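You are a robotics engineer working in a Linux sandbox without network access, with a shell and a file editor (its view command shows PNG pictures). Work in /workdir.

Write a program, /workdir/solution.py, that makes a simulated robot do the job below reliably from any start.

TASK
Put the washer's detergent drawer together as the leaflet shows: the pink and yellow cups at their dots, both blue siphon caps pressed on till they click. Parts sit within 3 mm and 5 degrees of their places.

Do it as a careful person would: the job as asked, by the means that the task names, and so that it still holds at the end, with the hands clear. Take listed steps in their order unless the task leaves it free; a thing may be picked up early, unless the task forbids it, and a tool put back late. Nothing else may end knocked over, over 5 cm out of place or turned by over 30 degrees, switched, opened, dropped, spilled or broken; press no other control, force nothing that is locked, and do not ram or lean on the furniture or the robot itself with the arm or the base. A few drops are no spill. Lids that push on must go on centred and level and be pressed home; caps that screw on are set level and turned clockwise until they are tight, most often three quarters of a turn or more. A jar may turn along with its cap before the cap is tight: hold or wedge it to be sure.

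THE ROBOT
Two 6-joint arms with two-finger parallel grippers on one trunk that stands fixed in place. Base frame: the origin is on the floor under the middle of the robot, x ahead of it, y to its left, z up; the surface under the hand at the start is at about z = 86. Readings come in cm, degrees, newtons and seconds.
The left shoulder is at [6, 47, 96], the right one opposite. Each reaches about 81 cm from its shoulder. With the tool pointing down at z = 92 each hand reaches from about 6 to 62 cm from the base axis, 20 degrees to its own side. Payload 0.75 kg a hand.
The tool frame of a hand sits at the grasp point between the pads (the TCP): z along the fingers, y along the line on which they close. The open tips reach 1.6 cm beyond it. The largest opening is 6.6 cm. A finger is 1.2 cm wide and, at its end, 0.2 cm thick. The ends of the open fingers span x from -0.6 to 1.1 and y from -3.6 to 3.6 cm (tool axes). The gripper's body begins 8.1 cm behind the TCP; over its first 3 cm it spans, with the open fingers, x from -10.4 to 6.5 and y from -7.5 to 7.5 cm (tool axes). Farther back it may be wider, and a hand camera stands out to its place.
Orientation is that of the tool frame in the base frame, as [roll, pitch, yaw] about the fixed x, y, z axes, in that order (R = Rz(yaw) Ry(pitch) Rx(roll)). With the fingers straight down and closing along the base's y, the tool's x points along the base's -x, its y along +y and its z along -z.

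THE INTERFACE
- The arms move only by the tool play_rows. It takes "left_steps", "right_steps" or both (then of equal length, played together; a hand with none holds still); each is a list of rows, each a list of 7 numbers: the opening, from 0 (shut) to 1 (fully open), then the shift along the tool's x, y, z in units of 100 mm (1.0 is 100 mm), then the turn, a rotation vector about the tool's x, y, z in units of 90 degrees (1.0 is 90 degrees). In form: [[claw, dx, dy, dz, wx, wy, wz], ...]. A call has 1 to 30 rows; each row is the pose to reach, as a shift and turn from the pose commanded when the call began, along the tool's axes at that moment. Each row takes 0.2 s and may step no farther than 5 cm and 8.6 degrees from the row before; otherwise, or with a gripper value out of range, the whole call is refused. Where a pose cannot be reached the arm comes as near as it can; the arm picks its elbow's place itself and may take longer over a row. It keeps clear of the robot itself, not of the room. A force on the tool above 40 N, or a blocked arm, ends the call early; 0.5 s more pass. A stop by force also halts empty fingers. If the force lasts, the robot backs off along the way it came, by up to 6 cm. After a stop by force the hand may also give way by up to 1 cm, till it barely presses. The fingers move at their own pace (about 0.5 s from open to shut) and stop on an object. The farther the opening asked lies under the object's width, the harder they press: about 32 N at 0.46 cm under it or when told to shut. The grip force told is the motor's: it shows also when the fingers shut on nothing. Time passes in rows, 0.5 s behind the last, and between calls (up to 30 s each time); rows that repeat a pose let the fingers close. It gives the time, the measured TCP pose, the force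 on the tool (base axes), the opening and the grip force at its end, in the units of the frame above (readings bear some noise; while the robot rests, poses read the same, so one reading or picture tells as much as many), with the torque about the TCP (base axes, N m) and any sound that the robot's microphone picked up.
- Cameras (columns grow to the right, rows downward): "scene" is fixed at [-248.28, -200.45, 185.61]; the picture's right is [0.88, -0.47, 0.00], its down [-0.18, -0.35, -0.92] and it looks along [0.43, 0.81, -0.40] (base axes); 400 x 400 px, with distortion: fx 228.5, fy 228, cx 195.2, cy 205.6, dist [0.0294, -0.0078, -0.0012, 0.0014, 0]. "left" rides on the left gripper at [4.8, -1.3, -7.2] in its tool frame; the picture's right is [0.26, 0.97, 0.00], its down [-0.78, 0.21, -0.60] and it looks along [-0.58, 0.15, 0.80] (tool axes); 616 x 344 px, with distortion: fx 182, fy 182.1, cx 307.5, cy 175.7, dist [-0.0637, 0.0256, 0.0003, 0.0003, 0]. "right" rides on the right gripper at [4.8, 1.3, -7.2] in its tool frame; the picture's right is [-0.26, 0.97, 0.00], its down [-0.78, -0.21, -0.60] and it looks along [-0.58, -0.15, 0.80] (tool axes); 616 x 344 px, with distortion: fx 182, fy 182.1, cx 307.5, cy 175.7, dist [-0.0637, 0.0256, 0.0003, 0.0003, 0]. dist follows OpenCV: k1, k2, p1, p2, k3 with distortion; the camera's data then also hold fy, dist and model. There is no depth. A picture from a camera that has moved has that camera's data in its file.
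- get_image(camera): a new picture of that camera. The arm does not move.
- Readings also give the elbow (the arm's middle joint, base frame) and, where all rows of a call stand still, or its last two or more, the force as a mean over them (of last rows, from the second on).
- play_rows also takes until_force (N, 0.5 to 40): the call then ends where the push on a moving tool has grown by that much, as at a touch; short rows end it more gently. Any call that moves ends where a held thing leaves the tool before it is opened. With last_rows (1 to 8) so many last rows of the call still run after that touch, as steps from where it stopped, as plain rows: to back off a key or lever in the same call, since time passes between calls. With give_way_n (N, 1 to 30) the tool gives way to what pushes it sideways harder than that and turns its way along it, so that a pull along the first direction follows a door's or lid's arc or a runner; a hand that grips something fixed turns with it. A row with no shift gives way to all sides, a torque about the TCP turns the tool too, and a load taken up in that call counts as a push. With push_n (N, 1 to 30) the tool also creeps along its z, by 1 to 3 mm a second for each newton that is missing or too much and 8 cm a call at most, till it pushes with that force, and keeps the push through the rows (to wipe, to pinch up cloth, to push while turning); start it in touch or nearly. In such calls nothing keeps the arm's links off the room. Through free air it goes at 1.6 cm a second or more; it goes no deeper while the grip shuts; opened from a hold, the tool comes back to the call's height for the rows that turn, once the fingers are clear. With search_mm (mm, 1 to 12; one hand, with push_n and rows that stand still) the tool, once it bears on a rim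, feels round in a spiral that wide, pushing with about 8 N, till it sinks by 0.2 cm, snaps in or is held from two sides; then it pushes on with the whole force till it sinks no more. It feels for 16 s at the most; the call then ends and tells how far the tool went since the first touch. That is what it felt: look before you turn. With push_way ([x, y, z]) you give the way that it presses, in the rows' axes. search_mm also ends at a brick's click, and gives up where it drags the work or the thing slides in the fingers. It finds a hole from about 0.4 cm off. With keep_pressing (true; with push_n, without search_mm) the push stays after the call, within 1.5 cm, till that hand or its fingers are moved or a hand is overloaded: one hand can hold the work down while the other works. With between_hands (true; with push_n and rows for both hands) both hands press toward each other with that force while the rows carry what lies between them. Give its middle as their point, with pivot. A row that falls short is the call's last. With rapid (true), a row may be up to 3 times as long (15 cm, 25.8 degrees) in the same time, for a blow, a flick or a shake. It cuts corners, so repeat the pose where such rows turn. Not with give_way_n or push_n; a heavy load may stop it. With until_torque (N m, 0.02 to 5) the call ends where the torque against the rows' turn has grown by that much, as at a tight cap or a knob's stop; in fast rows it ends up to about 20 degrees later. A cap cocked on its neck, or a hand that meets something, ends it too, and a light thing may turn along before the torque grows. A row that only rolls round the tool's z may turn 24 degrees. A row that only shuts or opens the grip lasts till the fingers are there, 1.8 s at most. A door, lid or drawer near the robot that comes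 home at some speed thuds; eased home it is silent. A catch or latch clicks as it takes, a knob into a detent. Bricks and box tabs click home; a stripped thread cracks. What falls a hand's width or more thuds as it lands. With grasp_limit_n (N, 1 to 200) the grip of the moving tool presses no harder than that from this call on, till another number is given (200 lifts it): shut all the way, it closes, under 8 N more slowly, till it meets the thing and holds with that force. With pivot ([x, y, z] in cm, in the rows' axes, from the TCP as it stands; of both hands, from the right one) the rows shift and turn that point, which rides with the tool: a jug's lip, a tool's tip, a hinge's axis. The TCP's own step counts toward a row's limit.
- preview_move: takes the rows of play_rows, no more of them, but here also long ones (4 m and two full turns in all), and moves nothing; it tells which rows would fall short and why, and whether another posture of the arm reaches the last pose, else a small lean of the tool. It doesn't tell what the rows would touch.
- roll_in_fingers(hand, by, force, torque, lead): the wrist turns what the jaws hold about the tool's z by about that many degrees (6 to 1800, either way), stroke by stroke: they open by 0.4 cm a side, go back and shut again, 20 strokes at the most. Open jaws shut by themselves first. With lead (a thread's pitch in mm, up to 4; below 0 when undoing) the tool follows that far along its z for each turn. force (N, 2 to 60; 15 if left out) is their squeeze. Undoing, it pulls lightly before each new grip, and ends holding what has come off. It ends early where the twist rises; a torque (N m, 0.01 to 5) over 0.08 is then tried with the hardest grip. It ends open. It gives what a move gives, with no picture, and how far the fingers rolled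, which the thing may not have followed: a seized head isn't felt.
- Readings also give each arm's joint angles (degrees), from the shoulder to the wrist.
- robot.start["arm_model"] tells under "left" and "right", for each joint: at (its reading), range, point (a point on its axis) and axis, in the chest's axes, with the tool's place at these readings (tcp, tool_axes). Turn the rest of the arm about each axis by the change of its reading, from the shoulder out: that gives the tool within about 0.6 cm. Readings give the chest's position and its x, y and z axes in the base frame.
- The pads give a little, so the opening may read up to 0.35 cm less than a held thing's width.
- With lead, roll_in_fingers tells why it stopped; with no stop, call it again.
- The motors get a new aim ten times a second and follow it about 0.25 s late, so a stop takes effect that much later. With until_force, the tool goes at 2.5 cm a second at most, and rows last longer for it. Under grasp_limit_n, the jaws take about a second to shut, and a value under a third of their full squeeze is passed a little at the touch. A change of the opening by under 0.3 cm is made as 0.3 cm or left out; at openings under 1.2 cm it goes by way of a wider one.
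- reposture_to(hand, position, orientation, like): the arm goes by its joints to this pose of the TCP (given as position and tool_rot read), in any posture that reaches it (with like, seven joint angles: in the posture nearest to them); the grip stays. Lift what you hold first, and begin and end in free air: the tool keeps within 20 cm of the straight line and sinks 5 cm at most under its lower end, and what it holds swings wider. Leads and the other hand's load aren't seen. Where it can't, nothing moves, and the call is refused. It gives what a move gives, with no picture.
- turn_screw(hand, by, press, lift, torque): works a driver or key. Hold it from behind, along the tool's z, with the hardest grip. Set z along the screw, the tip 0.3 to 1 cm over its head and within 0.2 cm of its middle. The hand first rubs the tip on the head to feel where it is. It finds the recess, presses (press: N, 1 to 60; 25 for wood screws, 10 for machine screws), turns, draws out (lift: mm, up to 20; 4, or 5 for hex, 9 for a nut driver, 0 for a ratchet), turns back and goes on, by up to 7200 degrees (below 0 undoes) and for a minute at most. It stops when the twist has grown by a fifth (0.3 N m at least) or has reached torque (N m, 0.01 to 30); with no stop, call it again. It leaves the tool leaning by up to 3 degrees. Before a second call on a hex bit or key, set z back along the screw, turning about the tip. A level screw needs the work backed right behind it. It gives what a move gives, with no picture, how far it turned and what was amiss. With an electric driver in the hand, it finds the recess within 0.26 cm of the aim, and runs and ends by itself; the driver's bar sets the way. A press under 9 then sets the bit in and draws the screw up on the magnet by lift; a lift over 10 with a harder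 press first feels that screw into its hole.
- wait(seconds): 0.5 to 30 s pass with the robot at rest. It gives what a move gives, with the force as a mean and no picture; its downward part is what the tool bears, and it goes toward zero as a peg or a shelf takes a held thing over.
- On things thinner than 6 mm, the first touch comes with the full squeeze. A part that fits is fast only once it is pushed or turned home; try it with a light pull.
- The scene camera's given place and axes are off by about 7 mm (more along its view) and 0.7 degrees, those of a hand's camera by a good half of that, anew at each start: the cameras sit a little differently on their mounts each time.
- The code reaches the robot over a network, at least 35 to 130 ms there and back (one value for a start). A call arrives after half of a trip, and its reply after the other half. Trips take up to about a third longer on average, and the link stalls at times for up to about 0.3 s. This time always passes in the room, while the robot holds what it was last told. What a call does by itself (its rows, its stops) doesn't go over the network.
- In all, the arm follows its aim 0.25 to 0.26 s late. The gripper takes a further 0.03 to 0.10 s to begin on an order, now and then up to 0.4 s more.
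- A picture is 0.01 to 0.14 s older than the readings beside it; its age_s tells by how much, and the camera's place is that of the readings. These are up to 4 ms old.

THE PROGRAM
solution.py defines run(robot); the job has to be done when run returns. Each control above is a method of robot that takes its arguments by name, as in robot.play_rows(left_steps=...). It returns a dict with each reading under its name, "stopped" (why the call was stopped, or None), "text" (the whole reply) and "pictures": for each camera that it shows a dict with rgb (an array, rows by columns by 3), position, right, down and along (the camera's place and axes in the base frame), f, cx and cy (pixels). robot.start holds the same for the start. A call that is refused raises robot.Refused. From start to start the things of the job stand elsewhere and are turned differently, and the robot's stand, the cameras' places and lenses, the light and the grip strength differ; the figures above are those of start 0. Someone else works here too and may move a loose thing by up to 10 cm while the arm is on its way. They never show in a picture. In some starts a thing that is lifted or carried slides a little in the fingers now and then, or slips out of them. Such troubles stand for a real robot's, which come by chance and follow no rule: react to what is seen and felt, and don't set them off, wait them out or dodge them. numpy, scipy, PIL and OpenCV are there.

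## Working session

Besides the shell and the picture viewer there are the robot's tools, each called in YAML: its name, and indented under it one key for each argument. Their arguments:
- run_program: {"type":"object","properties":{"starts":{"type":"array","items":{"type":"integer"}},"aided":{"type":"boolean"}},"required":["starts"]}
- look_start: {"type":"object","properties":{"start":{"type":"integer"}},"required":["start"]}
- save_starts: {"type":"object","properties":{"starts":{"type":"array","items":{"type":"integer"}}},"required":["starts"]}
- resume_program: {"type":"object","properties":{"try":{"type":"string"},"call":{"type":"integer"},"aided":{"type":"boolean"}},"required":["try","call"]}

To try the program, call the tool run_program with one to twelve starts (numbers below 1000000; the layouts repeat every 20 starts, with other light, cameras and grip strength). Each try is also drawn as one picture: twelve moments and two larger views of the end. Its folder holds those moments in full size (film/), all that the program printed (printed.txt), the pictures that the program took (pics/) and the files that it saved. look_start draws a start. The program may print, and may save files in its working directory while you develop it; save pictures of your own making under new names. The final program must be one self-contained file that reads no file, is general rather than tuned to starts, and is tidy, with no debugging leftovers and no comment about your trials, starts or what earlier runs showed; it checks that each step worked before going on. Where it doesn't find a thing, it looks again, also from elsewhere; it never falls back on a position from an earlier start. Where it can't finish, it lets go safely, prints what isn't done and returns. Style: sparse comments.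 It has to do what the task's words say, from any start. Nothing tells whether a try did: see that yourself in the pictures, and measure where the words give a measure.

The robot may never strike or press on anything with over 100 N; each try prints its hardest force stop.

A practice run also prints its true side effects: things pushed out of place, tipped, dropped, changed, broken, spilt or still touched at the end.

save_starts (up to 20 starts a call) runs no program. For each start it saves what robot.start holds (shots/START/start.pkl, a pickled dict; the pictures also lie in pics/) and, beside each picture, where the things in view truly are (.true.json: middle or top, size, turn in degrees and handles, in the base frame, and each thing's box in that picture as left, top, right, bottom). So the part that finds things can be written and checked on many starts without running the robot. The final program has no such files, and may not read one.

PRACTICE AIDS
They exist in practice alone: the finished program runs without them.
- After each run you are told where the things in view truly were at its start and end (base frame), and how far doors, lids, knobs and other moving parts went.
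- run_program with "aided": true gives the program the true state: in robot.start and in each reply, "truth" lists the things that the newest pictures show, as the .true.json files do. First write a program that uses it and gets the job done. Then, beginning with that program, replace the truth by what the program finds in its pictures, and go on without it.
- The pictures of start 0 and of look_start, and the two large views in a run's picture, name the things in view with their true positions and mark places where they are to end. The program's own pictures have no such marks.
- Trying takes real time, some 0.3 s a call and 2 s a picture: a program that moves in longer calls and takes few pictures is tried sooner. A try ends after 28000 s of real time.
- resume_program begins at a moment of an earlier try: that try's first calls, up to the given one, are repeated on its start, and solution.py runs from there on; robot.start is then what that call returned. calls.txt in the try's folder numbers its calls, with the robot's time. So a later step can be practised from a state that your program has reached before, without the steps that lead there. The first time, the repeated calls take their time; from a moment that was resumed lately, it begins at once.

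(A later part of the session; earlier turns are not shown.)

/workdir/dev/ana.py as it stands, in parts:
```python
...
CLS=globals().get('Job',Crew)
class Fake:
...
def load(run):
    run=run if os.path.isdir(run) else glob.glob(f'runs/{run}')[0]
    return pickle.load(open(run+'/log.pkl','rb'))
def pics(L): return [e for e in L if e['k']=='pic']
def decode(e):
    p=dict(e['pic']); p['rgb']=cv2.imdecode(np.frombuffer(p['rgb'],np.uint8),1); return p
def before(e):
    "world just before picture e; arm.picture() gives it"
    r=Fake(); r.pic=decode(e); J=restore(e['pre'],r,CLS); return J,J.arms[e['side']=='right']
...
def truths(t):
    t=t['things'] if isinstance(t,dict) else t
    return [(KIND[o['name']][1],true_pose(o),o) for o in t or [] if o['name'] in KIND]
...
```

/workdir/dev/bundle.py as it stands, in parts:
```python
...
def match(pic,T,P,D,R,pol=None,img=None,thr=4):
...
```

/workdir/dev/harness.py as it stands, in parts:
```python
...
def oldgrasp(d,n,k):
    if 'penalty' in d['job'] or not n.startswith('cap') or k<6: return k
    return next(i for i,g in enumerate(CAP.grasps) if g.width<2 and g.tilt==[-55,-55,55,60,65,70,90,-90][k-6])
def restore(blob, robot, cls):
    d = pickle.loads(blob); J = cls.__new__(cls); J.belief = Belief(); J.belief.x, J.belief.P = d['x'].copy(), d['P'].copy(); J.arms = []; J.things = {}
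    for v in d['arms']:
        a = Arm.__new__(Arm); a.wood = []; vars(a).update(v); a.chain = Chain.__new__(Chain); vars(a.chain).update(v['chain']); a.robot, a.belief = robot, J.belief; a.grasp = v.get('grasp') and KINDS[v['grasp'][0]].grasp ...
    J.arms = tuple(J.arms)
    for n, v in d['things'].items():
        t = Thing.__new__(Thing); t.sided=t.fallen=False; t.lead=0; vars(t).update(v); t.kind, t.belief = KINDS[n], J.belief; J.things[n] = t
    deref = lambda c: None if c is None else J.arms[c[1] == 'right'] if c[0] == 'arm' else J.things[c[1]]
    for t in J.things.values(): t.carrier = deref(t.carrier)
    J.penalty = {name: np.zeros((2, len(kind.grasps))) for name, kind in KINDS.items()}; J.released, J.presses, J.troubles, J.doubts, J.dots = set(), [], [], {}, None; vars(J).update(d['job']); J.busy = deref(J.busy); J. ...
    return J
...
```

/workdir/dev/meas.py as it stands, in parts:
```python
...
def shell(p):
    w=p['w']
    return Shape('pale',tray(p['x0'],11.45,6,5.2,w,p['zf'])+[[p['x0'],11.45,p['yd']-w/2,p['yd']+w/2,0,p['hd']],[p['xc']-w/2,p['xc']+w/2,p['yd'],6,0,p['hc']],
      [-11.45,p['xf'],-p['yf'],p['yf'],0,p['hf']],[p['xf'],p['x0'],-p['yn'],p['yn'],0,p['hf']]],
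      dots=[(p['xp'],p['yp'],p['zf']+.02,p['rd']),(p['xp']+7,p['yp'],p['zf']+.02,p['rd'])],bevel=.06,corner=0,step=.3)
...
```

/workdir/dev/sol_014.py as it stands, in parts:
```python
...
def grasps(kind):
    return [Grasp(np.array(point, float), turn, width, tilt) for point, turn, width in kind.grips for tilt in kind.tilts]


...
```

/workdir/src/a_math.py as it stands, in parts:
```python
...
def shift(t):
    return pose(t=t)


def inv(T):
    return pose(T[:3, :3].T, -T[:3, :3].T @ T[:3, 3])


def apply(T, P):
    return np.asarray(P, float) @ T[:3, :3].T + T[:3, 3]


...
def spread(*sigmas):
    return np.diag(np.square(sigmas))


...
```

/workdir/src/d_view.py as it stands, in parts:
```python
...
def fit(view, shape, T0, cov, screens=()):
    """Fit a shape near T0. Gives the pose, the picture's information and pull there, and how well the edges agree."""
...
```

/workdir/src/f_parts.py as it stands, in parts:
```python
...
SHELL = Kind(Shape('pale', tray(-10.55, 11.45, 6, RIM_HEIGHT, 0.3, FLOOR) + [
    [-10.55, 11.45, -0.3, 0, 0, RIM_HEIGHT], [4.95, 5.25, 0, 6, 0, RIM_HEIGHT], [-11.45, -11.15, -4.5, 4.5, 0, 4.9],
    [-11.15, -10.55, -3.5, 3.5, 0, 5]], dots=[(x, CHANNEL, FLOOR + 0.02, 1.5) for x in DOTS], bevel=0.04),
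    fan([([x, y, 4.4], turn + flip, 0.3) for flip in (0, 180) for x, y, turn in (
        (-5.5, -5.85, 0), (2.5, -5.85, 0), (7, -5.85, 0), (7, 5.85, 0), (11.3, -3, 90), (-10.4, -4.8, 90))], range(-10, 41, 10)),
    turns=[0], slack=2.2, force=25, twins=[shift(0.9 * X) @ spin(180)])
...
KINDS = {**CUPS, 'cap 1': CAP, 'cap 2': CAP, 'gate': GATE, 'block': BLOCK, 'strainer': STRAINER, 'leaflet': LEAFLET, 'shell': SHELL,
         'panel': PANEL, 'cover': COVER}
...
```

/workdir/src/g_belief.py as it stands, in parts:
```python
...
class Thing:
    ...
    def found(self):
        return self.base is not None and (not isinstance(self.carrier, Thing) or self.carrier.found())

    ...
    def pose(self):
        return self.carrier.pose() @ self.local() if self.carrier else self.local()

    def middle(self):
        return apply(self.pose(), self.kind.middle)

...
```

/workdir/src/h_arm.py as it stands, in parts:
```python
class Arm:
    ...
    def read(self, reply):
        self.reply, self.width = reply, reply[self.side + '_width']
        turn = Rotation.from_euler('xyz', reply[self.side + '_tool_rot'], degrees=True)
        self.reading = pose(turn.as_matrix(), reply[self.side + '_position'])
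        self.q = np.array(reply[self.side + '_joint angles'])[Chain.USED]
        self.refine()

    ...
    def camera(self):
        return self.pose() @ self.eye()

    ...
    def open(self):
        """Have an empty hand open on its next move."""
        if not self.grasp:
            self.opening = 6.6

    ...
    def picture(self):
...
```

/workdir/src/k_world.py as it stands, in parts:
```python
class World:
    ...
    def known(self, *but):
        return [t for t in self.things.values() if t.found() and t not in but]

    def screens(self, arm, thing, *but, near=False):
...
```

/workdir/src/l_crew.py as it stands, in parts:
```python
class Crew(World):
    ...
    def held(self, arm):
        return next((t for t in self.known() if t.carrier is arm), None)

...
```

```bash
cd /workdir && export OMP_NUM_THREADS=1; cat dev/ana.py | head -70; cat dev/last.py; python dev/last.py 025_start63 351,362,364 2 2>&1 | tail -3
```

```text
exec(open('dev/lay.py').read())
exec(compile(open('dev/harness.py').read(),'harness','exec'))
CLS=globals().get('Job',Crew)
class Fake:
    class Refused(Exception): pass
    def get_image(s,camera): return {'pictures':{camera:s.pic}}
def load(run):
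    run=run if os.path.isdir(run) else glob.glob(f'runs/{run}')[0]
    return pickle.load(open(run+'/log.pkl','rb'))
def pics(L): return [e for e in L if e['k']=='pic']
def decode(e):
    p=dict(e['pic']); p['rgb']=cv2.imdecode(np.frombuffer(p['rgb'],np.uint8),1); return p
def before(e):
    "world just before picture e; arm.picture() gives it"
    r=Fake(); r.pic=decode(e); J=restore(e['pre'],r,CLS); return J,J.arms[e['side']=='right']
def after(L,e):
    "world as the program had it after picture e, put back to the arm's pose of e"
    k=[i for i,x in enumerate(L) if x is e][0]
    nxt=next(x.get('post') or x.get('pre') or x.get('state') for x in L[k:] if (x is not e and x['k'] in('pic','mark')) or x.get('post'))
    r=Fake(); r.pic=decode(e); J=restore(nxt,r,CLS); return J,J.arms[e['side']=='right']
def truths(t):
    t=t['things'] if isinstance(t,dict) else t
    return [(KIND[o['name']][1],true_pose(o),o) for o in t or [] if o['name'] in KIND]
def errs(J,tr):
    out=''
    for n,t in J.things.items():
        n=n[:3]+n[-1]*(t.kind is CAP)
        if t.base is None: out+=f' {n} -'; continue
        c=[T for k,T,*_ in tr if k is t.kind]
        if t.kind is CAP: e=min([np.linalg.norm(t.middle()-apply(T,CAP.middle)) for T in c] or [-1])
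        else: e=min([apart(t.kind,t.pose(),T) for T in c] or [-1])
        out+=f' {n} {t.score:.2f}/{e:.1f}'
    return out
def draw(J,arm,v,sc=1.3,r=0,only=None):
    im=big(v,sc)
    for t in J.known():
        if only is None or t.name in only: dots(im,Sighting(v,t.kind.shape,inv(arm.camera())@t.pose(),J.screens(arm,t,near=True)).uv,sc,(0,0,255),r)
    return im
def alltruth(L):
    d={}
    for e in pics(L):
        for k,T,o in truths(e['truth']): d[(o['name'],tuple(o['centre']))]=(k,T,o)
    return list(d.values())
# usage: last.py RUN [n ...]  -> sheet of pictures with overlays (default: last 4)
exec(open('dev/ana.py').read())
L=load(sys.argv[1]); P=pics(L)
args=[a for a in sys.argv[2:] if a.lstrip('-').isdigit()]; flags=[a for a in sys.argv[2:] if a not in args]
sel=[e for e in P if str(e['n']) in args] or P[-4:]
ims=[]
for e in sel:
    J,arm=after(L,e); A=before(e)[1]; v=A.picture(); arm.q=A.q; arm.reading=A.reading
    sc=2.2 if 'z' in flags else 1.3
    im=big(v,sc) if 'raw' in flags else draw(J,arm,v,sc)
    if "z" in flags: im=crop(im,np.array([308,165])*sc,*((520,400) if "s" in flags else (800,520)))
    ims.append(im)
sheet(ims,(3 if "s" in flags else 2) if len(ims)>1 else 1,labels=[f"{e['n']} {e['tag'][-40:]}" for e in sel])
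```

```bash
cd /workdir && export OMP_NUM_THREADS=1; python dev/last.py 025_start63 351 358 364 322 2>&1 | tail -3
```

```text
(no output)
```

View /workdir/dev/v.png

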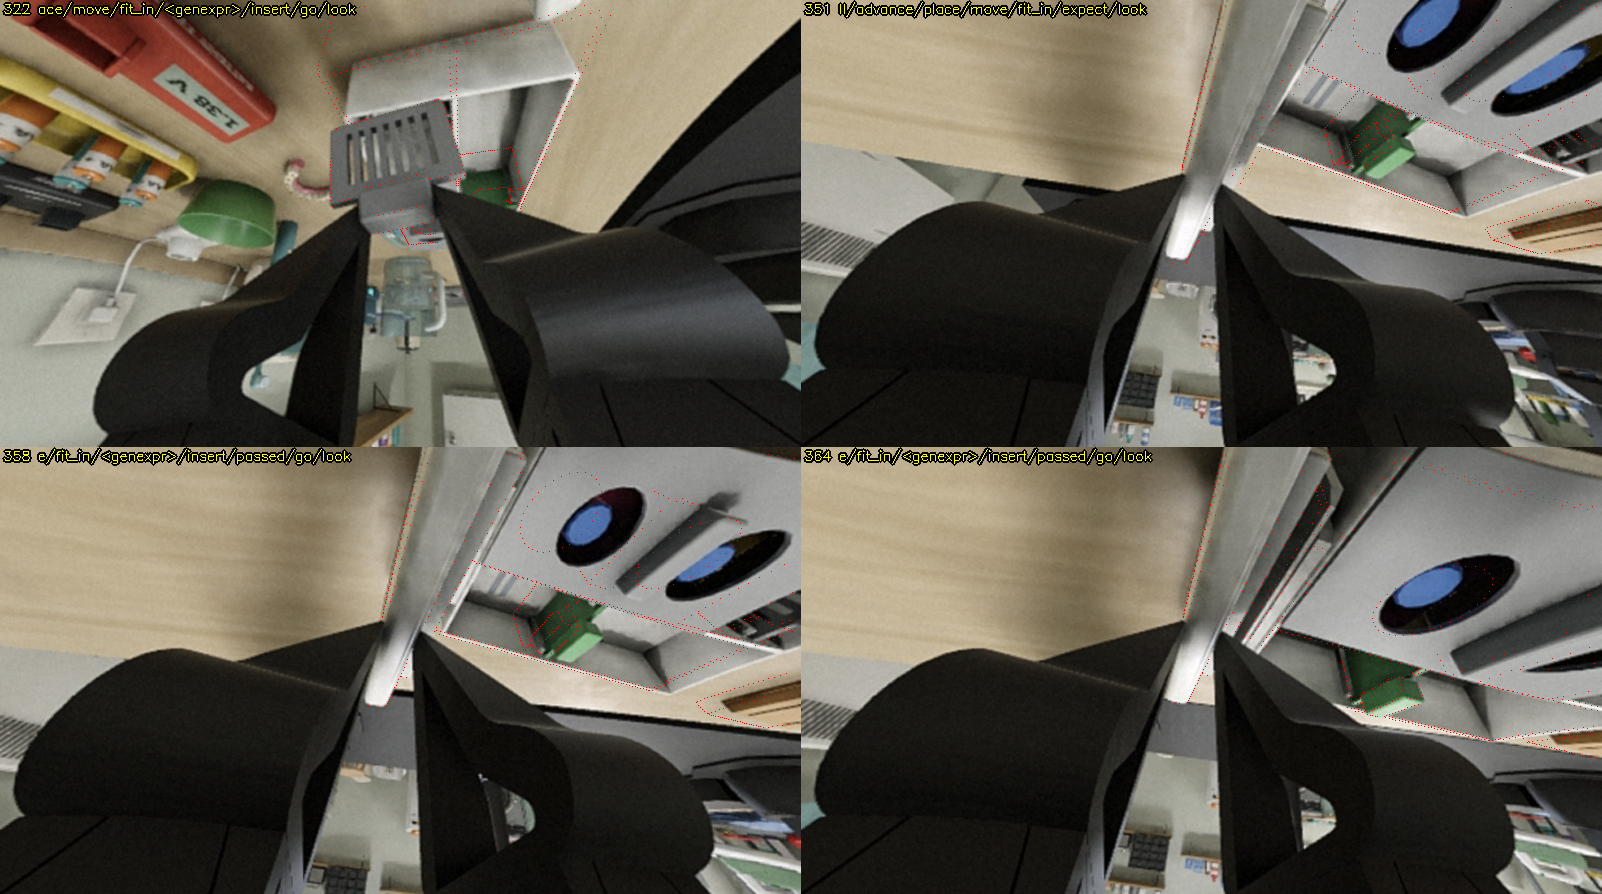

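```bash
cd /workdir && export OMP_NUM_THREADS=1; sed -n '/^class Sighting/,$p' src/d_view.py; python - <<'E'
import re,glob,numpy as np
X=[]
for f in sorted(glob.glob('runs/0[12]*/notes.txt')):
    if f<'runs/017': continue
    seq={}
    for l in open(f):
        m=re.match(r'\[(\d+)\] GO (gate|strainer|panel) \[(.*?)\] miss \[(.*?)\]',l)
        if m and float(m[3].split()[0])<=0:
            x=float(m[4].split()[0]); X.append(abs(x))
            if abs(x)>.35: print(f,l[:90].strip())
        m=re.match(r'\[(\d+)\] SITS (.*?) ([\d.]+) \[(.*?)\] ([\d.]+)',l)
        if m: seq.setdefault((m[2],),[]).append((int(m[1]),m[3],m[5],np.abs(np.array(m[4].split(),float))[:3].max()))
    for k,v in seq.items():
        if any(b[0]-a[0]<=4 for a,b in zip(v,v[1:])): print('  S',f[5:-10],k[0],' '.join(f'{n}:{a}/{b}/{c}' for n,a,b,c in v))
print(len(X),np.percentile(X,[50,90,97]))
E
```

```text
class Sighting:
    """The edges of a shape in a view, round an assumed pose."""

    def __init__(self, view, shape, T, screens=()):
        P, along, out, sort, index = shape.outline(inv(T)[:3, 3])
        C = apply(T, P)
        uv = view.project(C)
        tangent = view.project(apply(T, P + 0.02 * along)) - uv
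        keep = view.open_at(uv[None])[0] & (C[:, 2] > 2) & (np.linalg.norm(tangent, axis=1) > 0.03)
        for S, boxes in screens:
            keep[keep] &= ~hidden(apply(inv(S), C[keep]), inv(S)[:3, 3], boxes)
        P, C, out, self.uv, self.sort, self.index = P[keep], C[keep], out[keep], uv[keep], sort[keep], index[keep]
        normal = unit(tangent[keep][:, ::-1] * [1, -1])
        self.normal = normal * np.where(((view.project(apply(T, P + 0.02 * out)) - self.uv) * normal).sum(1) < 0, -1, 1)[:, None]
        slope = np.stack([((view.project(C + 0.01 * T[:3, k]) - self.uv) * self.normal).sum(1) / 0.01 for k in range(3)], 1)
        self.J = np.hstack([slope, np.radians(np.cross(P, slope))])
        self.weight = np.minimum(np.linalg.norm(tangent[keep], axis=1) / 0.02 / 8, 1) * np.where(self.sort == CREASE, 0.4, 1)
        self.view, self.colour, self.count = view, shape.colour, len(P)

    def scan(self, reach):
        self.reach = reach
        self.strength, self.offset = self.view.edges_across(self.uv, self.normal, self.sort, self.colour, reach)

    def search(self, mean, cov):
        """The change of pose that lays most of the outline on edges, by sampling from coarse to fine."""
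        share, prior = self.weight / self.weight.sum(), np.linalg.inv(cov)
        bend, rows = self.J.T @ (share[:, None] * self.J), np.arange(self.count)
        trust = min(80, 0.8 * self.weight.sum())
        trials = np.vstack([mean, np.zeros(6), RNG.multivariate_normal(mean, 1.5 * cov, 800)])
        for blur in [b for b in (5, 3.5, 2.4) if b < self.reach / 3] + [1.7, 1.2, 0.9, 0.7]:
            bell = np.exp(-0.5 * (np.arange(-int(5 * blur), int(5 * blur) + 1) / (2 * blur)) ** 2)
            padded = np.pad(self.strength, ((0, 0), (len(bell) // 2,) * 2))
            field = np.max([v * padded[:, k:k + self.strength.shape[1]] for k, v in enumerate(bell)], 0)
            field[:, [0, -1]] = 0
            at = np.clip(2 * (trials @ self.J.T + self.reach) + 0.5, 0, field.shape[1] - 1).astype(int)
            score = trust * field[rows, at] @ share - 0.5 * (((trials - mean) @ prior) * (trials - mean)).sum(1)
            best = trials[np.argsort(-score)[:50]]
            spread = np.linalg.inv(prior + 12 * bend / blur ** 2)
            trials = np.vstack([best, np.repeat(best, 10, 0) + RNG.multivariate_normal(np.zeros(6), (spread + spread.T) / 2, 500)])
        return best[0]

    def settle(self, mean, cov):
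        """Robust least squares on the nearest edges: the change, the picture's information on it, the share of edges met."""
        J = np.c_[self.J, self.sort == OUTLINE]  # last unknown: by how many pixels blur swells the silhouette
        prior, mean, d = block_diag(np.linalg.inv(cov), SWELL ** -2), np.r_[mean, 0], np.zeros(7)
        for width in (1.2, 1.0, 0.8, 0.7, 0.7):
            miss = self.offset - (J @ d)[:, None]
            pull = self.strength * np.exp(-0.5 * (miss / width) ** 2)
            nearest = np.arange(self.count), pull.argmax(1)
            w = self.weight * pull[nearest]
            H = J.T @ (w[:, None] * J)
            g = J.T @ (w * self.offset[nearest])
            d = np.linalg.solve(H + prior, g + prior @ mean)
        self.met = pull[nearest]
        self.swell = d[6]
        share = H[:6, 6] / (H[6, 6] + prior[6, 6])
        return d[:6], H[:6, :6] - np.outer(share, H[6, :6]), g[:6] - share * g[6], w.sum() / self.weight.sum()


def fit(view, shape, T0, cov, screens=()):
    """Fit a shape near T0. Gives the pose, the picture's information and pull there, and how well the edges agree."""
    T, cov = T0, (cov + cov.T) / 2 + 1e-8 * np.eye(6)
    seen = Sighting(view, shape, T, screens)
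    if seen.count < 12:
        return None
    reach = int(np.clip(2.8 * np.sqrt(np.percentile(((seen.J @ cov) * seen.J).sum(1), 85)), 5, 45))
    for stage in ([reach, 8] if reach > 12 else [reach]) + [0, 0]:
        mean = log6(inv(T) @ T0)
        seen.scan(stage or 3)
        if stage:
            d = seen.search(mean, cov)
        else:
            d, H, g, quality = seen.settle(mean, cov)
            found = T, H, g, quality, seen
        T = T @ exp6(d)
        seen = Sighting(view, shape, T, screens)
        if seen.count < 12:
            return None
    return found
runs/017_start22/notes.txt [331] GO gate [0 0 0] miss [ 1.1   0.36 -0.18] [ 1.02 -5.41 -0.64] F 2.30
runs/017_start22/notes.txt [375] GO strainer [0 0 0] miss [4.38 0.09 1.95] [  0.26 -51.82  -0.38] F 5.00
runs/017_start22/notes.txt [392] GO strainer [0 0 0] miss [ 1.24  0.46 -0.07] [ 2.79 -5.83  0.29] F 4.20
runs/017_start29/notes.txt [279] GO gate [0 0 0] miss [ 0.72 -0.1  -0.32] [-0.5  -3.57 -0.74] F 1.00
runs/017_start29/notes.txt [341] GO gate [0 0 0] miss [1.49 0.06 1.01] [ -0.19 -19.98   0.85] F 3.40
runs/017_start29/notes.txt [343] GO gate [-0.8  0.   0. ] miss [1.03 0.07 0.61] [ 0.05 -6.77 -0.  ] F 12.20
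runs/017_start31/notes.txt [266] GO gate [0 0 0] miss [ 0.87 -0.03 -0.1 ] [-0.28 -3.68 -0.3 ] F 3.40
runs/017_start31/notes.txt [292] GO strainer [0 0 0] miss [ 4.05 -0.02  1.07] [  0.44 -47.5   -0.07] F 1.20
runs/019_start23/notes.txt [263] GO gate [0 0 0] miss [ 0.52  0.   -0.08] [ 0.72 -4.78  0.32] F 2.00
  S 019_start23 gate 267:0.54/0.46/0.44 270:0.70/0.69/0.18
  S 019_start34 gate 304:0.70/0.49/0.57 308:0.56/0.43/0.52 312:0.60/0.50/0.48
  S 019_start34 panel 392:0.64/0.53/0.33 396:0.67/0.66/0.2
  S 019_start35 cover 215:0.60/0.57/0.12 218:0.54/0.52/0.13
  S 019_start35 gate 290:0.72/0.61/0.35 293:0.78/0.74/0.24
  S 019_start35 panel 369:0.68/0.52/0.13 372:0.71/0.61/0.1
  S 019_start38 cap 2 174:0.66/0.74/0.86 178:0.79/0.76/0.57 192:0.75/0.63/0.31
runs/019_start39/notes.txt [310] GO strainer [0 0 0] miss [-0.36 -0.11  0.27] [0.82 5.54 0.13] F 5.70
  S 019_start39 panel 353:0.56/0.50/0.43 356:0.58/0.55/0.46
runs/019_start51/notes.txt [483] GO gate [0 0 0] miss [ 0.8   0.34 -0.02] [ 2.22 -4.87  1.39] F 2.70
runs/019_start51/notes.txt [518] GO strainer [0 0 0] miss [ 0.51 -0.08 -0.27] [-0.89 -0.15 -2.02] F 3.30
  S 019_start51 cap 2 407:0.68/0.67/0.61 410:0.81/0.72/0.26 424:0.74/0.61/0.32
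  S 019_start51 panel 556:0.37/0.31/0.35 560:0.60/0.56/0.06
runs/020_start40/notes.txt [281] GO strainer [0 0 0] miss [ 0.57  0.1  -0.08] [ 0.42 -1.1  -0.53] F 4.30
runs/020_start41/notes.txt [276] GO gate [0 0 0] miss [ 1.52 -0.01  1.  ] [  0.54 -20.08  -0.02] F 2.50
runs/020_start42/notes.txt [267] GO gate [0 0 0] miss [ 0.64 -0.09 -0.14] [-0.71 -5.2  -0.14] F 3.30
  S 020_start42 panel 431:0.74/0.57/0.08 434:0.68/0.65/0.2
runs/020_start43/notes.txt [267] GO gate [0 0 0] miss [ 0.72  0.   -0.1 ] [ 0.44 -4.93 -1.38] F -0.10
runs/020_start43/notes.txt [317] GO strainer [0 0 0] miss [-0.39  0.2   0.31] [ 0.29 -0.94  0.13] F 4.40
  S 020_start43 strainer 321:0.22/0.24/0.0 326:0.24/0.14/0.0 330:0.34/0.33/0.28
runs/020_start44/notes.txt [343] GO gate [0 0 0] miss [-1.41 -0.56 -0.68] [-1.74 -4.05  1.83] F 4.60
  S 020_start44 panel 425:0.67/0.50/0.19 429:0.70/0.12/0.25
runs/020_start45/notes.txt [271] GO strainer [0 0 0] miss [ 0.77 -0.02 -0.04] [ 0.31 -5.27  0.16] F 3.80
  S 020_start45 cap 1 127:0.61/0.14/0.44 139:0.71/0.03/0.67 142:0.76/0.70/0.17
  S 020_start46 panel 415:0.62/0.52/0.32 419:0.54/0.53/0.15
  S 020_start47 gate 285:0.01/0.01/0.0 288:0.01/0.01/0.0 293:0.20/0.05/0.0 297:0.01/0.01/0.0
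  S 020_start47 strainer 358:0.21/0.19/0.0 361:0.24/0.19/0.0 364:0.32/0.31/0.62
  S 020_start47 panel 395:0.72/0.67/0.3 399:0.66/0.62/0.46
  S 020_start48 panel 340:0.53/0.47/0.34 344:0.55/0.46/0.26
runs/020_start49/notes.txt [293] GO gate [0 0 0] miss [ 0.75 -0.08 -0.18] [-0.62 -4.14 -0.7 ] F 0.60
runs/020_start50/notes.txt [269] GO gate [0 0 0] miss [ 0.7  -0.03 -0.02] [ 0.13 -3.42  0.36] F 2.80
  S 020_start52 panel 384:0.48/0.44/0.35 388:0.48/0.46/0.76
runs/022_start41/notes.txt [180] GO gate [0 0 0] miss [ 0.58 -0.13 -0.06] [-0.49 -4.61 -0.69] F 3.00
runs/022_start46/notes.txt [174] GO gate [0 0 0] miss [ 0.78 -0.11 -0.03] [-0.65 -3.85 -0.5 ] F 0.10
  S 022_start46 pink 106:0.33/0.34/0.1 110:0.41/0.26/0.41 114:0.36/0.28/0.2
runs/022_start50/notes.txt [273] GO gate [0 0 0] miss [ 1.03  0.39 -0.18] [ 1.46 -4.96  0.54] F 3.30
  S 024_start41 panel 424:0.63/0.62/0.05 427:0.47/0.49/0.27
  S 025_start53 panel 377:0.47/0.46/0.53 380:0.51/0.48/0.27
  S 025_start54 cap 2 219:0.46/0.42/0.54 223:0.77/0.67/0.23 236:0.68/0.66/0.03
runs/025_start55/notes.txt [237] GO gate [0 0 0] miss [ 0.63  0.02 -0.36] [ 0.48 -3.32  0.38] F 4.80
runs/025_start57/notes.txt [320] GO gate [0 0 0] miss [-0.66 -0.07 -0.22] [-0.26  2.64  0.64] F 0.30
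runs/025_start58/notes.txt [289] GO gate [-0.8  0.   0. ] miss [ 1.42  0.28 -0.04] [ 2.39 -7.41  1.54] F 4.60
runs/025_start63/notes.txt [364] GO panel [0 0 0] miss [-1.63  0.54  0.3 ] [ 1.5  -0.23 -0.62] F 11.80
  S 025_start63 panel 368:0.47/0.32/0.73 372:0.49/0.34/0.8 375:0.46/0.26/1.39 378:0.31/0.27/1.6
runs/025_start67/notes.txt [316] GO gate [0 0 0] miss [-0.39  0.13  0.28] [ 0.75 -0.08 -1.61] F 1.50
110 [0.12   0.886  1.5119]
```

```bash
cd /workdir && export OMP_NUM_THREADS=1; cat > dev/a1.py <<'E'
# pictures of fit_in where the believed held-part/shell relation is off by > 0.6 cm
exec(open('dev/ana.py').read())
for g in sys.argv[1:]:
  for run in sorted(glob.glob('runs/'+g)):
    L=load(run); out=[]; N=0
    for e in pics(L):
        if 'fit_in' in e['tag'] and 'post' in e:
            J=restore(e['post'],Fake(),CLS); arm=J.arms[e['side']=='right']; t=J.held(arm); tr=truths(e['truth'])
            S=[T for k_,T,o in tr if k_ is SHELL]
            if not t or not S or not J.shell.found(): continue
            c=[o for k_,T,o in tr if k_ is t.kind]
            if not c: continue
            o=min(c,key=lambda o:np.linalg.norm(o['centre']-t.middle()))
            r=apply(inv(J.shell.pose()),t.middle())-apply(inv(S[0]),o['centre']); N+=1
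            h=apply(inv(S[0]),o['centre'])[2]-t.kind.middle[2]
            if abs(r[:2]).max()>0.6 and h>3.5: out.append(f"{e['n']}{t.name[:3]}{r[0]:+.1f},{r[1]:+.1f}/{e['scores'].get('shell') or 0:.2f}")
    if out: print(run[5:],N,*out[:9])
E
python dev/a1.py '019_*' '020_*' '025_*'
```

```text
Traceback (most recent call last):
  File "/workdir/dev/a1.py", line 8, in <module>
    J=restore(e['post'],Fake(),CLS); arm=J.arms[e['side']=='right']; t=J.held(arm); tr=truths(e['truth'])
  File "harness", line 41, in restore
IndexError: list index out of range
```

```bash
cd /workdir && export OMP_NUM_THREADS=1; python - <<'E'
s=open('dev/harness.py').read()
s=s.replace("KINDS[v['grasp'][0]].grasps[oldgrasp(d,*v['grasp'])]","KINDS[v['grasp'][0]].grasps[oldgrasp(d,*v['grasp']) % len(KINDS[v['grasp'][0]].grasps)]")
open('dev/harness.py','w').write(s)
E
python dev/a1.py '019_*' '020_*' '025_*'
```

```text
019_start51 122 380cap+0.7,-0.0/0.35 382cap+0.7,-0.2/0.37 390cap+1.4,-0.1/0.43 391cap+1.4,-0.1/0.00 393cap+0.6,-0.2/0.57 395cap+0.7,-0.2/0.46 397cap+0.7,-0.2/0.37
020_start41 63 296str-1.9,-0.0/0.44
020_start43 61 300str+4.2,+0.2/0.48 301str+4.2,+0.2/0.63 303str+2.5,+0.3/0.56 305str+2.2,+0.3/0.57 307str+2.3,+0.4/0.58 309str+2.2,+0.3/0.57 311str+2.2,+0.4/0.55 313str+2.1,+0.2/0.61 315str+2.3,+0.1/0.60
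020_start47 64 341str-2.6,-0.1/0.45 344str-2.8,+0.2/0.48 346str-2.6,+0.2/0.50 348str-2.7,+0.1/0.57
025_start63 64 317str-2.6,-0.2/0.43 318str-2.5,-0.2/0.41 320str-2.7,-0.2/0.29 322str-2.6,-0.1/0.32 351pan+2.0,+0.1/0.43 352pan+2.0,+0.1/0.51 354pan+2.0,+0.1/0.49 356pan+2.0,-0.0/0.49 358pan+2.0,+0.0/0.50
```

```bash
cd /workdir && cat src/c_shape.py; sed -n '1,/^class Sighting/p' src/d_view.py
```

```text
def hidden(P, eye, boxes):
    """Which points have one of the boxes between them and the eye."""
    d = (eye - P + 1e-9)[:, None]
    a, b = (boxes[:, 0::2] + 0.01 - P[:, None]) / d, (boxes[:, 1::2] - 0.01 - P[:, None]) / d
    near, far = np.minimum(a, b).max(2), np.maximum(a, b).min(2)
    return ((far > np.maximum(near, 0)) & (near < 1)).any(1)


def gap_to(P, boxes):
    """Signed distance from each point to the nearest box."""
    d = np.maximum(boxes[:, 0::2] - P[:, None], P[:, None] - boxes[:, 1::2])
    return (np.linalg.norm(np.maximum(d, 0), axis=2) + np.minimum(d.max(2), 0)).min(1)


def slab(x, y, z0, z1):
    return [-x / 2, x / 2, -y / 2, y / 2, z0, z1]


def tray(x0, x1, y, height, wall, floor):
    return [[x0, x1, -y, wall - y, 0, height], [x0, x1, y - wall, y, 0, height], [x0, x0 + wall, -y, y, 0, height],
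            [x1 - wall, x1, -y, y, 0, height], [x0, x1, -y, y, 0, floor]]


class Shape:
    """Boxes, upright cylinders (x, y, radius, z0, z1) and circles (x, y, z, radius), with samples of their edges."""

    def __init__(self, colour, boxes=(), posts=(), holes=(), dots=(), bevel=0.05, corner=0, step=0.3):
        self.colour = colour
        cores = [[x - 0.7 * r, x + 0.7 * r, y - 0.7 * r, y + 0.7 * r, a, b] for x, y, r, a, b in posts]
        self.boxes = np.array([*boxes, *cores], float)
        self.low, self.high = self.boxes[:, 0::2].min(0), self.boxes[:, 1::2].max(0)
        rows = []

        def add(P, along, n1, n2, radius, kind):
            rows.append(np.hstack([np.broadcast_to(v, P.shape) for v in (P, along, n1, n2)] + [np.tile([radius, kind], (len(P), 1))]))

        def circle(x, y, z, r, sign, up, radius, kind):
            t = np.linspace(0, 2 * np.pi, max(16, int(6.3 * r / step)), endpoint=False)[:, None]
            out = np.cos(t) * X + np.sin(t) * Y
            add([x, y, z] + r * out, np.cross(Z, out), sign * out, up * Z, radius, kind)

        axes = np.eye(3)
        for box, radius in zip(np.reshape(boxes, (-1, 3, 2)), np.broadcast_to(bevel, len(boxes))):
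            for a, i, j in ((0, 1, 2), (1, 2, 0), (2, 0, 1)):
                run = np.arange(box[a, 0] + radius + 0.12, box[a, 1] - radius - 0.08, step)[:, None]
                for si, sj in ((0, 0), (0, 1), (1, 0), (1, 1)):
                    P = run * axes[a] + box[i, si] * axes[i] + box[j, sj] * axes[j]
                    n1, n2 = axes[i] * (2 * si - 1), axes[j] * (2 * sj - 1)
                    free = np.all([gap_to(P + 0.03 * d, self.boxes) > 0 for d in (n1 - n2, n2 - n1, n1 + n2)], 0)
                    add(P[free], axes[a], n1, n2, max(radius, corner * (a == 2)), 0)
        for x, y, r, z0, z1 in posts:
            circle(x, y, z1, r, 1, 1, 0.08, 0)
            circle(x, y, z0, r, 1, -1, 0.08, 0)
            for side in (1, -1):
                add([x, y, 0] + np.arange(z0 + 0.15, z1 - 0.1, step)[:, None] * Z, side * Z, 0, 0, r, 1)
        for x, y, z, r, up in holes:
            circle(x, y, z, r, -1, up, 0, 2)
        for x, y, z, r in dots:
            circle(x, y, z, r, -1, 1, 0, 3)
        self.edges = np.vstack(rows)

    def outline(self, eye):
        """Edge points seen from the eye, their directions, the way out of the face, and what sort of edge each is."""
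        E = self.edges
        P, along, n1, n2, radius, kind = E[:, :3], E[:, 3:6], E[:, 6:9], E[:, 9:12], E[:, 12:13], E[:, 13]
        look = eye - P
        f1, f2 = (look * n1).sum(1) > 0, (look * n2).sum(1) > 0
        side = unit(np.cross(along, look))
        side *= np.where((side * (n1 + n2)).sum(1) < 0, -1, 1)[:, None]
        crease = f1 & f2 & (kind < 3)
        Q = P + radius * (np.where(crease[:, None], 0.707 * (n1 + n2), side) - n1 - n2)
        seen = np.where(kind >= 2, f2, f1 | f2 | (kind == 1)) & ~hidden(np.where(kind[:, None] == 1, Q, P), eye, self.boxes)
        top = np.maximum(n1[:, 2], n2[:, 2]) > 0.5
        out = np.where((crease | (kind == 3))[:, None], np.where(n1[:, 2:] > 0.5, n2 - n1, n1 - n2 * (kind < 3)[:, None]), side)
        sort = np.where(kind == 3, DOT, np.where(crease, np.where(top, RIM, CREASE), OUTLINE))
        return Q[seen], along[seen], out[seen], sort[seen], np.flatnonzero(seen)


OUTLINE, RIM, CREASE, DOT = range(4)
SWELL = 0.4


WOOD = 0.09, 0.25


def ramp(x, low, high):
    return np.clip((x - low) / (high - low), 0, 1)


class View:
    """One picture of a hand camera."""

    def __init__(self, picture):
        self.rgb = picture['rgb']
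        self.size = np.array(self.rgb.shape[1::-1])
        self.focal = np.array([picture['f'], picture['fy']])
        self.centre = np.array([picture['cx'], picture['cy']])
        self.dist = picture['dist']
        self.smooth = cv2.GaussianBlur(self.rgb.astype(np.float32), (0, 0), 0.6)
        self.free = np.ones(self.rgb.shape[:2], np.float32)
        r, g, b = np.log(cv2.GaussianBlur(self.smooth, (0, 0), 0.6) + 4).transpose(2, 0, 1)
        self.red, self.warm = r - g, (r + g) / 2 - b
        self.tone = {'dark': ramp(g - np.percentile(g[:self.size[1] * 2 // 5], 70), -0.35, -0.8)}

    def bench_colour(self, camera):
        """How red and how warm the wood of the bench looks; nothing if little of it shows."""
        C = apply(inv(camera), np.mgrid[34:50, -20:60, BENCH:BENCH + 1].reshape(3, -1).T)
        uv = self.project(C)[None]
        shown = self.open_at(uv)[0] & (C[:, 2] > 3) & (self.pick(self.smooth.max(2), uv)[0] < 235)
        samples = np.array([self.pick(image, uv)[0][shown] for image in (self.red, self.warm)])
        count = shown.sum()
        return [np.median(samples[:, np.argsort(samples[1])[count // 2:count * 17 // 20]], 1)] if count > 200 and camera[2, 3] > BENCH + 26 else []

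    def balance(self, wood):
        """Sort the pixels by colour, with the camera's cast taken from the wood."""
        red, warm = self.red - wood[0] + WOOD[0], self.warm - wood[1] + WOOD[1]
        hues = {'pink': ramp(red - 0.5 * warm, 0.08, 0.2) * ramp(red / 2 - warm, -0.16, -0.06),
                'yellow': ramp(warm - 2 * red, 0.15, 0.35) * ramp(red, -0.12, -0.02),
                'green': ramp(-red, 0.12, 0.25) * ramp(warm, -0.05, 0.08),
                'blue': ramp(-warm, 0.12, 0.3)}
        plain, tint = 1 - np.max(list(hues.values()), 0), warm - WOOD[1] + 0.4 * (red - WOOD[0])
        self.tone.update(hues, pale=plain * ramp(tint, -0.06, -0.15), brown=plain * ramp(tint, 0.04, 0.18))

    def project(self, P):
        x, y = (P[..., k] / np.maximum(P[..., 2], 0.3) for k in (0, 1))
        k1, k2, p1, p2 = self.dist[:4]
        r = np.minimum(x * x + y * y, 6)
        g = 1 + r * (k1 + k2 * r)
        uv = np.stack([x * g + 2 * p1 * x * y + p2 * (r + 2 * x * x), y * g + p1 * (r + 2 * y * y) + 2 * p2 * x * y], -1)
        return uv * self.focal + self.centre

    def cover(self, hulls):
        """Mask what the given convex point sets, in the camera's frame, hide."""
        for P in hulls:
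            P = (P[:, None, None] + (P[None, :, None] - P[:, None, None]) * np.linspace(0, 0.5, 6)[:, None]).reshape(-1, 3)
            cv2.fillConvexPoly(self.free, cv2.convexHull(self.project(P[P[:, 2] > 0.5]).round().astype(np.int32)), 0)
        self.free = cv2.erode(self.free, np.ones((5, 5), np.uint8))

    @staticmethod
    def pick(image, uv):
        uv = uv.astype(np.float32)
        return cv2.remap(image, uv[..., 0], uv[..., 1], cv2.INTER_LINEAR, borderMode=cv2.BORDER_CONSTANT)

    def open_at(self, uv):
        return (self.pick(self.free, uv) > 0.99) & (np.abs(uv - self.size / 2) < self.size / 2 - 4).all(-1)

    def edges_across(self, uv, normal, sort, colour, reach):
        """Strength of the edges along each normal, every half pixel, and their exact offsets."""
        s = np.arange(-reach - 1, reach + 1.1, 0.5)
        line = uv[:, None] + s[:, None] * normal[:, None]
        aside = normal[:, None, ::-1] * [1.2, -1.2]
        values = sum(self.pick(self.smooth, line + k * aside) for k in (-1, 0, 1)) / 3
        step = (values[:, 2:] - values[:, :-2]) / (values[:, 1:-1].mean(2, keepdims=True) + 25)
        light = step.mean(2)
        hue = np.linalg.norm(step - light[..., None], axis=2)
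        darker = (sort == RIM) & (colour in ('pale', 'pink', 'yellow', 'green'))
        light = np.where(darker[:, None] & (light > 0), 0.4 * light, light)
        light = np.where((colour == 'dark') & (light < 0), 0, light)
        size = np.hypot(np.where(sort[:, None] == DOT, 0, light), 2 * hue * (colour != 'dark'))
        a, b, c = size[:, :-2], size[:, 1:-1], size[:, 2:]
        line = line[:, 2:-2]
        inner = self.pick(self.tone[colour], line - 1.5 * normal[:, None])
        outer = self.pick(self.tone[colour], line + 1.5 * normal[:, None])
        match = np.where(sort[:, None] == OUTLINE, inner * (1 - 0.35 * outer), inner)
        if colour == 'blue':  # the glossy cap takes on the colour round it, but stays the bluer of the two
            bluer = self.pick(self.warm, line + 2 * normal[:, None]) - self.pick(self.warm, line - 2 * normal[:, None])
            match = np.where(sort[:, None] == OUTLINE, ramp(bluer, 0.03, 0.2), inner)
        floor = 0.45 if colour in ('pale', 'brown') else 0.1
        strength = (b >= a) * (b > c) * b * b / (b * b + 0.03 ** 2) * (floor + (1 - floor) * match) * self.open_at(line)
        return strength, s[2:-2] + 0.25 * (a - c) / np.minimum(a - 2 * b + c, -1e-6) * (strength > 0)


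class Sighting:
```

```bash
cd /workdir && export OMP_NUM_THREADS=1; cat > dev/a2.py <<'E'
# support of shell(+riders) against lengthwise shift; usage a2.py RUN:n ...
exec(open('dev/ana.py').read())
import time
def curve(J,arm,view,steps):
    shell,base=J.shell,J.shell.base; group=[t for t in J.known() if shell in (t,t.carrier)]; R=[]
    for s in steps:
        shell.base=shift(s*shell.pose()[:3,0])@base
        fs=[fit(view,t.kind.shape,inv(arm.camera())@t.pose(),spread(.2,.15,.15,.7,.7,.7),J.screens(arm,t,near=True)) for t in group]
        R.append([(f[4].weight@f[4].met,f[4].weight.sum()) if f else (0,0) for f in fs])
    shell.base=base
    return np.array(R),[t.name for t in group]
def case(e):
    r=Fake(); r.pic=decode(e); J=restore(e['post'],r,CLS); arm=J.arms[e['side']=='right']; view=before(e)[1].picture()
    t=J.held(arm); tr=truths(e['truth']); S=[T for k_,T,o in tr if k_ is SHELL]; c=[o for k_,T,o in tr if t and k_ is t.kind]
    if not S or not c or not J.shell.found(): return
    o=min(c,key=lambda o:np.linalg.norm(o['centre']-t.middle()))
    return J,arm,view,(apply(inv(J.shell.pose()),t.middle())-apply(inv(S[0]),o['centre']))[0],t.name
steps=np.arange(-5,5.1,.5)
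if __name__=='__main__' and ':' in sys.argv[1]:
  for a in sys.argv[1:]:
    run,ns=a.split(':'); L=load(run)
    for n in ns.split(','):
        e=next(x for x in pics(L) if x['n']==int(n)); J,arm,view,err,name=case(e); t0=time.time()
        R,names=curve(J,arm,view,steps); E=R[...,0]-.3*R[...,1]
        print(run,n,name,f'true {err:+.1f} best {steps[E.sum(1).argmax()]:+.1f} shellbest {steps[E[:,0].argmax()]:+.1f} t {time.time()-t0:.1f}'); print('   ',*E.sum(1).round().astype(int))
E
python dev/a2.py 025_start63:317,318,322,351,352,354,358 020_start47:341,344,348 020_start43:300,301,305,309 020_start41:296
```

```text
025_start63 317 strainer true -2.6 best -2.5 shellbest -5.0 t 1.6
    37 41 52 109 157 162 161 60 59 63 67 66 56 62 48 61 52 57 56 34 36
025_start63 318 strainer true -2.5 best -2.5 shellbest -5.0 t 1.7
    34 40 55 106 160 167 162 56 58 61 70 63 51 50 53 54 55 58 48 36 31
025_start63 322 strainer true -2.6 best -2.5 shellbest -5.0 t 1.6
    6 16 35 82 127 136 135 38 26 10 25 27 12 18 28 27 27 29 20 14 -2
025_start63 351 panel true +2.0 best +2.0 shellbest -5.0 t 2.0
    4 8 -10 -9 -2 16 33 43 60 68 72 80 100 196 197 180 68 53 55 49 34
025_start63 352 panel true +2.0 best +2.5 shellbest -5.0 t 2.0
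    5 8 -13 -5 -1 17 32 37 59 76 80 81 102 189 190 193 59 57 50 45 33
025_start63 354 panel true +2.0 best +2.0 shellbest -5.0 t 2.3
    -18 -15 -35 -26 -20 2 29 39 40 58 62 71 75 210 241 223 151 55 40 35 35
025_start63 358 panel true +2.0 best +2.0 shellbest -5.0 t 2.0
    -17 -13 -33 -28 -2 1 25 28 48 62 57 82 89 224 239 232 72 54 45 27 21
020_start47 341 strainer true -2.6 best +0.5 shellbest -5.0 t 1.8
    -56 -53 -53 -46 -17 -8 -15 -19 -5 69 78 97 -16 -39 -34 -40 -26 -25 -16 -12 -14
020_start47 344 strainer true -2.8 best +0.0 shellbest -5.0 t 1.5
    3 -11 -4 -9 -6 -5 -8 9 5 100 111 88 -5 -12 -30 -27 -10 -22 -12 -26 -22
020_start47 348 strainer true -2.7 best +0.0 shellbest -5.0 t 1.3
    -14 -10 -17 -13 -12 -19 -17 -7 -7 78 82 76 9 1 -13 -7 -9 -15 -29 -36 -30
020_start43 300 strainer true +4.2 best +2.0 shellbest -5.0 t 1.3
    15 8 -1 15 1 22 19 28 35 63 75 75 101 107 112 42 33 27 9 15 10
020_start43 301 strainer true +4.2 best +1.5 shellbest -5.0 t 1.3
    11 5 7 16 1 23 19 31 37 53 74 66 95 112 112 37 33 27 13 10 11
020_start43 305 strainer true +2.2 best +0.5 shellbest -5.0 t 1.4
    11 6 17 30 29 35 60 52 47 108 125 126 35 27 17 20 14 5 -3 -3 -1
020_start43 309 strainer true +2.2 best +0.5 shellbest -5.0 t 1.3
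    4 5 12 23 41 47 47 47 45 95 110 110 31 22 15 12 6 -9 -3 -4 -3
020_start41 296 strainer true -1.9 best +0.0 shellbest -5.0 t 1.5
    -22 -31 -28 -17 -20 -7 -6 -20 5 113 133 95 -8 10 -3 -39 -45 -64 -65 -67 -67
```

```bash
cd /workdir && export OMP_NUM_THREADS=1; cat > dev/a3.py <<'E'
__name__='x'
exec(open('dev/a2.py').read())
steps=np.arange(-4.8,4.9,.8)
for run in sorted(glob.glob('runs/'+sys.argv[1])):
    L=load(run); out=[]
    for e in pics(L):
        if e['tag'].endswith('fit_in/expect/look') and 'post' in e and 'shell' in e['scores']:
            c=case(e)
            if not c: continue
            J,arm,view,err,name=c; R,names=curve(J,arm,view,steps); E=(R[...,0]-.3*R[...,1]).sum(1)
            far=np.abs(steps)>1; k=E.argmax()
            out.append(f'{name[:3]}{err:+.1f}:{E[6]:.0f}/{E[far].max():.0f}'+(f'!{steps[k]:+.1f}' if E[k]>E[6]+15 else ''))
    print(run[5:].replace('start',''),*out,flush=True)
E
(python dev/a3.py '025_*' > /tmp/a.txt &  python dev/a3.py '020_start4[0-9]' > /tmp/b.txt; wait); cat /tmp/a.txt /tmp/b.txt
```

```text
025_53 pin-0.1:88/13 yel-0.0:171/27 cap+0.0:239/42 cap+0.2:237/27 cov-0.2:105/16 gat+0.1:227/107 str+0.0:128/22 pan-0.1:276/116
025_54 pin+0.0:82/12 yel+0.0:120/9 cap+0.0:179/39 cap+0.2:196/-0 cov-0.2:81/12 gat-0.1:123/66 str+0.1:68/56 pan-0.1:260/155
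025_55 pin-0.0:97/19 yel-0.0:105/-19 cap+0.1:140/54 cap-0.0:153/96 cov+0.2:53/41 gat+0.1:100/50 str+0.1:40/18 pan+0.0:190/46
025_56 pin-0.1:128/29 yel-0.0:162/24 cap+0.0:183/62 cap-0.0:208/93 cov-0.1:97/22 gat+0.1:125/43 str+0.1:185/96 pan-0.2:222/88
025_57 pin-0.0:109/18 yel+0.1:130/-6 cap-0.2:145/38 cap-0.1:197/56 cov+0.0:32/32 gat-0.1:111/63 str-0.0:154/8 pan-0.1:261/114
025_58 pin-0.0:88/13 yel-0.0:109/-5 cap-0.1:129/28 cap+0.1:138/-4 cov+0.0:92/-20 gat-0.0:64/33 str-0.3:50/14 pan-0.1:104/16
025_63 pin-0.0:87/32 yel+0.0:168/20 cap+0.0:202/47 cap+0.0:239/76 cov-0.2:52/33 gat+0.0:75/50 str-2.6:68/162!-2.4 pan+2.0:73/198!+1.6
025_67 pin+0.0:111/43 yel+0.1:265/76 cap-0.1:220/51 cap-0.1:269/96 cov-0.3:20/17 gat-0.2:72/28 str-0.1:114/17 pan-0.1:107/34
020_40 pin+0.1:204/92 yel+0.1:239/89 cap+0.1:185/4 cap+0.1:359/52 cov+0.0:117/36 gat+0.3:91/44 str-0.0:68/38 pan-0.2:300/135
020_41 pin-0.1:83/28 yel-0.0:109/10 cap-0.0:169/30 cap+0.1:134/42 cov-0.1:59/26 gat+0.1:104/48 str-1.9:133/7 pan-0.1:213/83
020_42 pin+0.0:98/31 yel-0.0:144/10 cap+0.0:214/49 cap+0.1:265/14 cov-0.0:98/10 gat-0.2:67/29 str-0.1:152/40 pan-0.2:92/35
020_43 pin-0.0:117/41 yel-0.0:169/35 cap+0.2:184/92 cap-0.1:168/87 cov-0.3:52/31 gat+0.0:72/47 str+4.2:75/114!+1.6 pan-0.1:199/97
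020_44 pin+0.1:86/35 yel+0.0:142/19 cap-0.1:198/48 cap-0.0:278/169 cov-0.1:86/51 gat-0.1:73/34 str+0.4:247/69 pan-0.1:64/23
020_45 pin-0.1:82/24 yel-0.0:121/3 cap-0.0:144/42 cap-0.1:163/79 cov+0.1:85/10 gat-0.0:230/89 str-0.1:33/20 pan-0.1:258/123
020_46 pin-0.1:105/28 yel+0.0:125/17 cap+0.0:152/41 cap-0.0:198/18 cov-0.0:45/44 gat-0.0:198/73 str+0.0:100/39 pan-0.2:175/64
020_47 pin+0.0:172/81 yel-0.0:272/73 cap+0.0:261/81 cap+0.0:213/60 cov+0.1:34/35 gat-0.1:86/42 str-0.1:92/12 pan+0.1:59/21
020_48 pin-0.0:104/34 yel+0.0:143/16 cap-0.1:214/47 cap+0.0:238/14 cov+0.1:55/13 gat-0.1:231/105 str-0.3:87/18 pan-0.1:293/152
020_49 pin-0.1:82/17 yel-0.1:106/-2 cap+0.1:120/29 cap+0.1:216/2 cov+0.1:88/15 gat+0.2:55/34 str-0.1:140/66 pan-0.0:268/97
```

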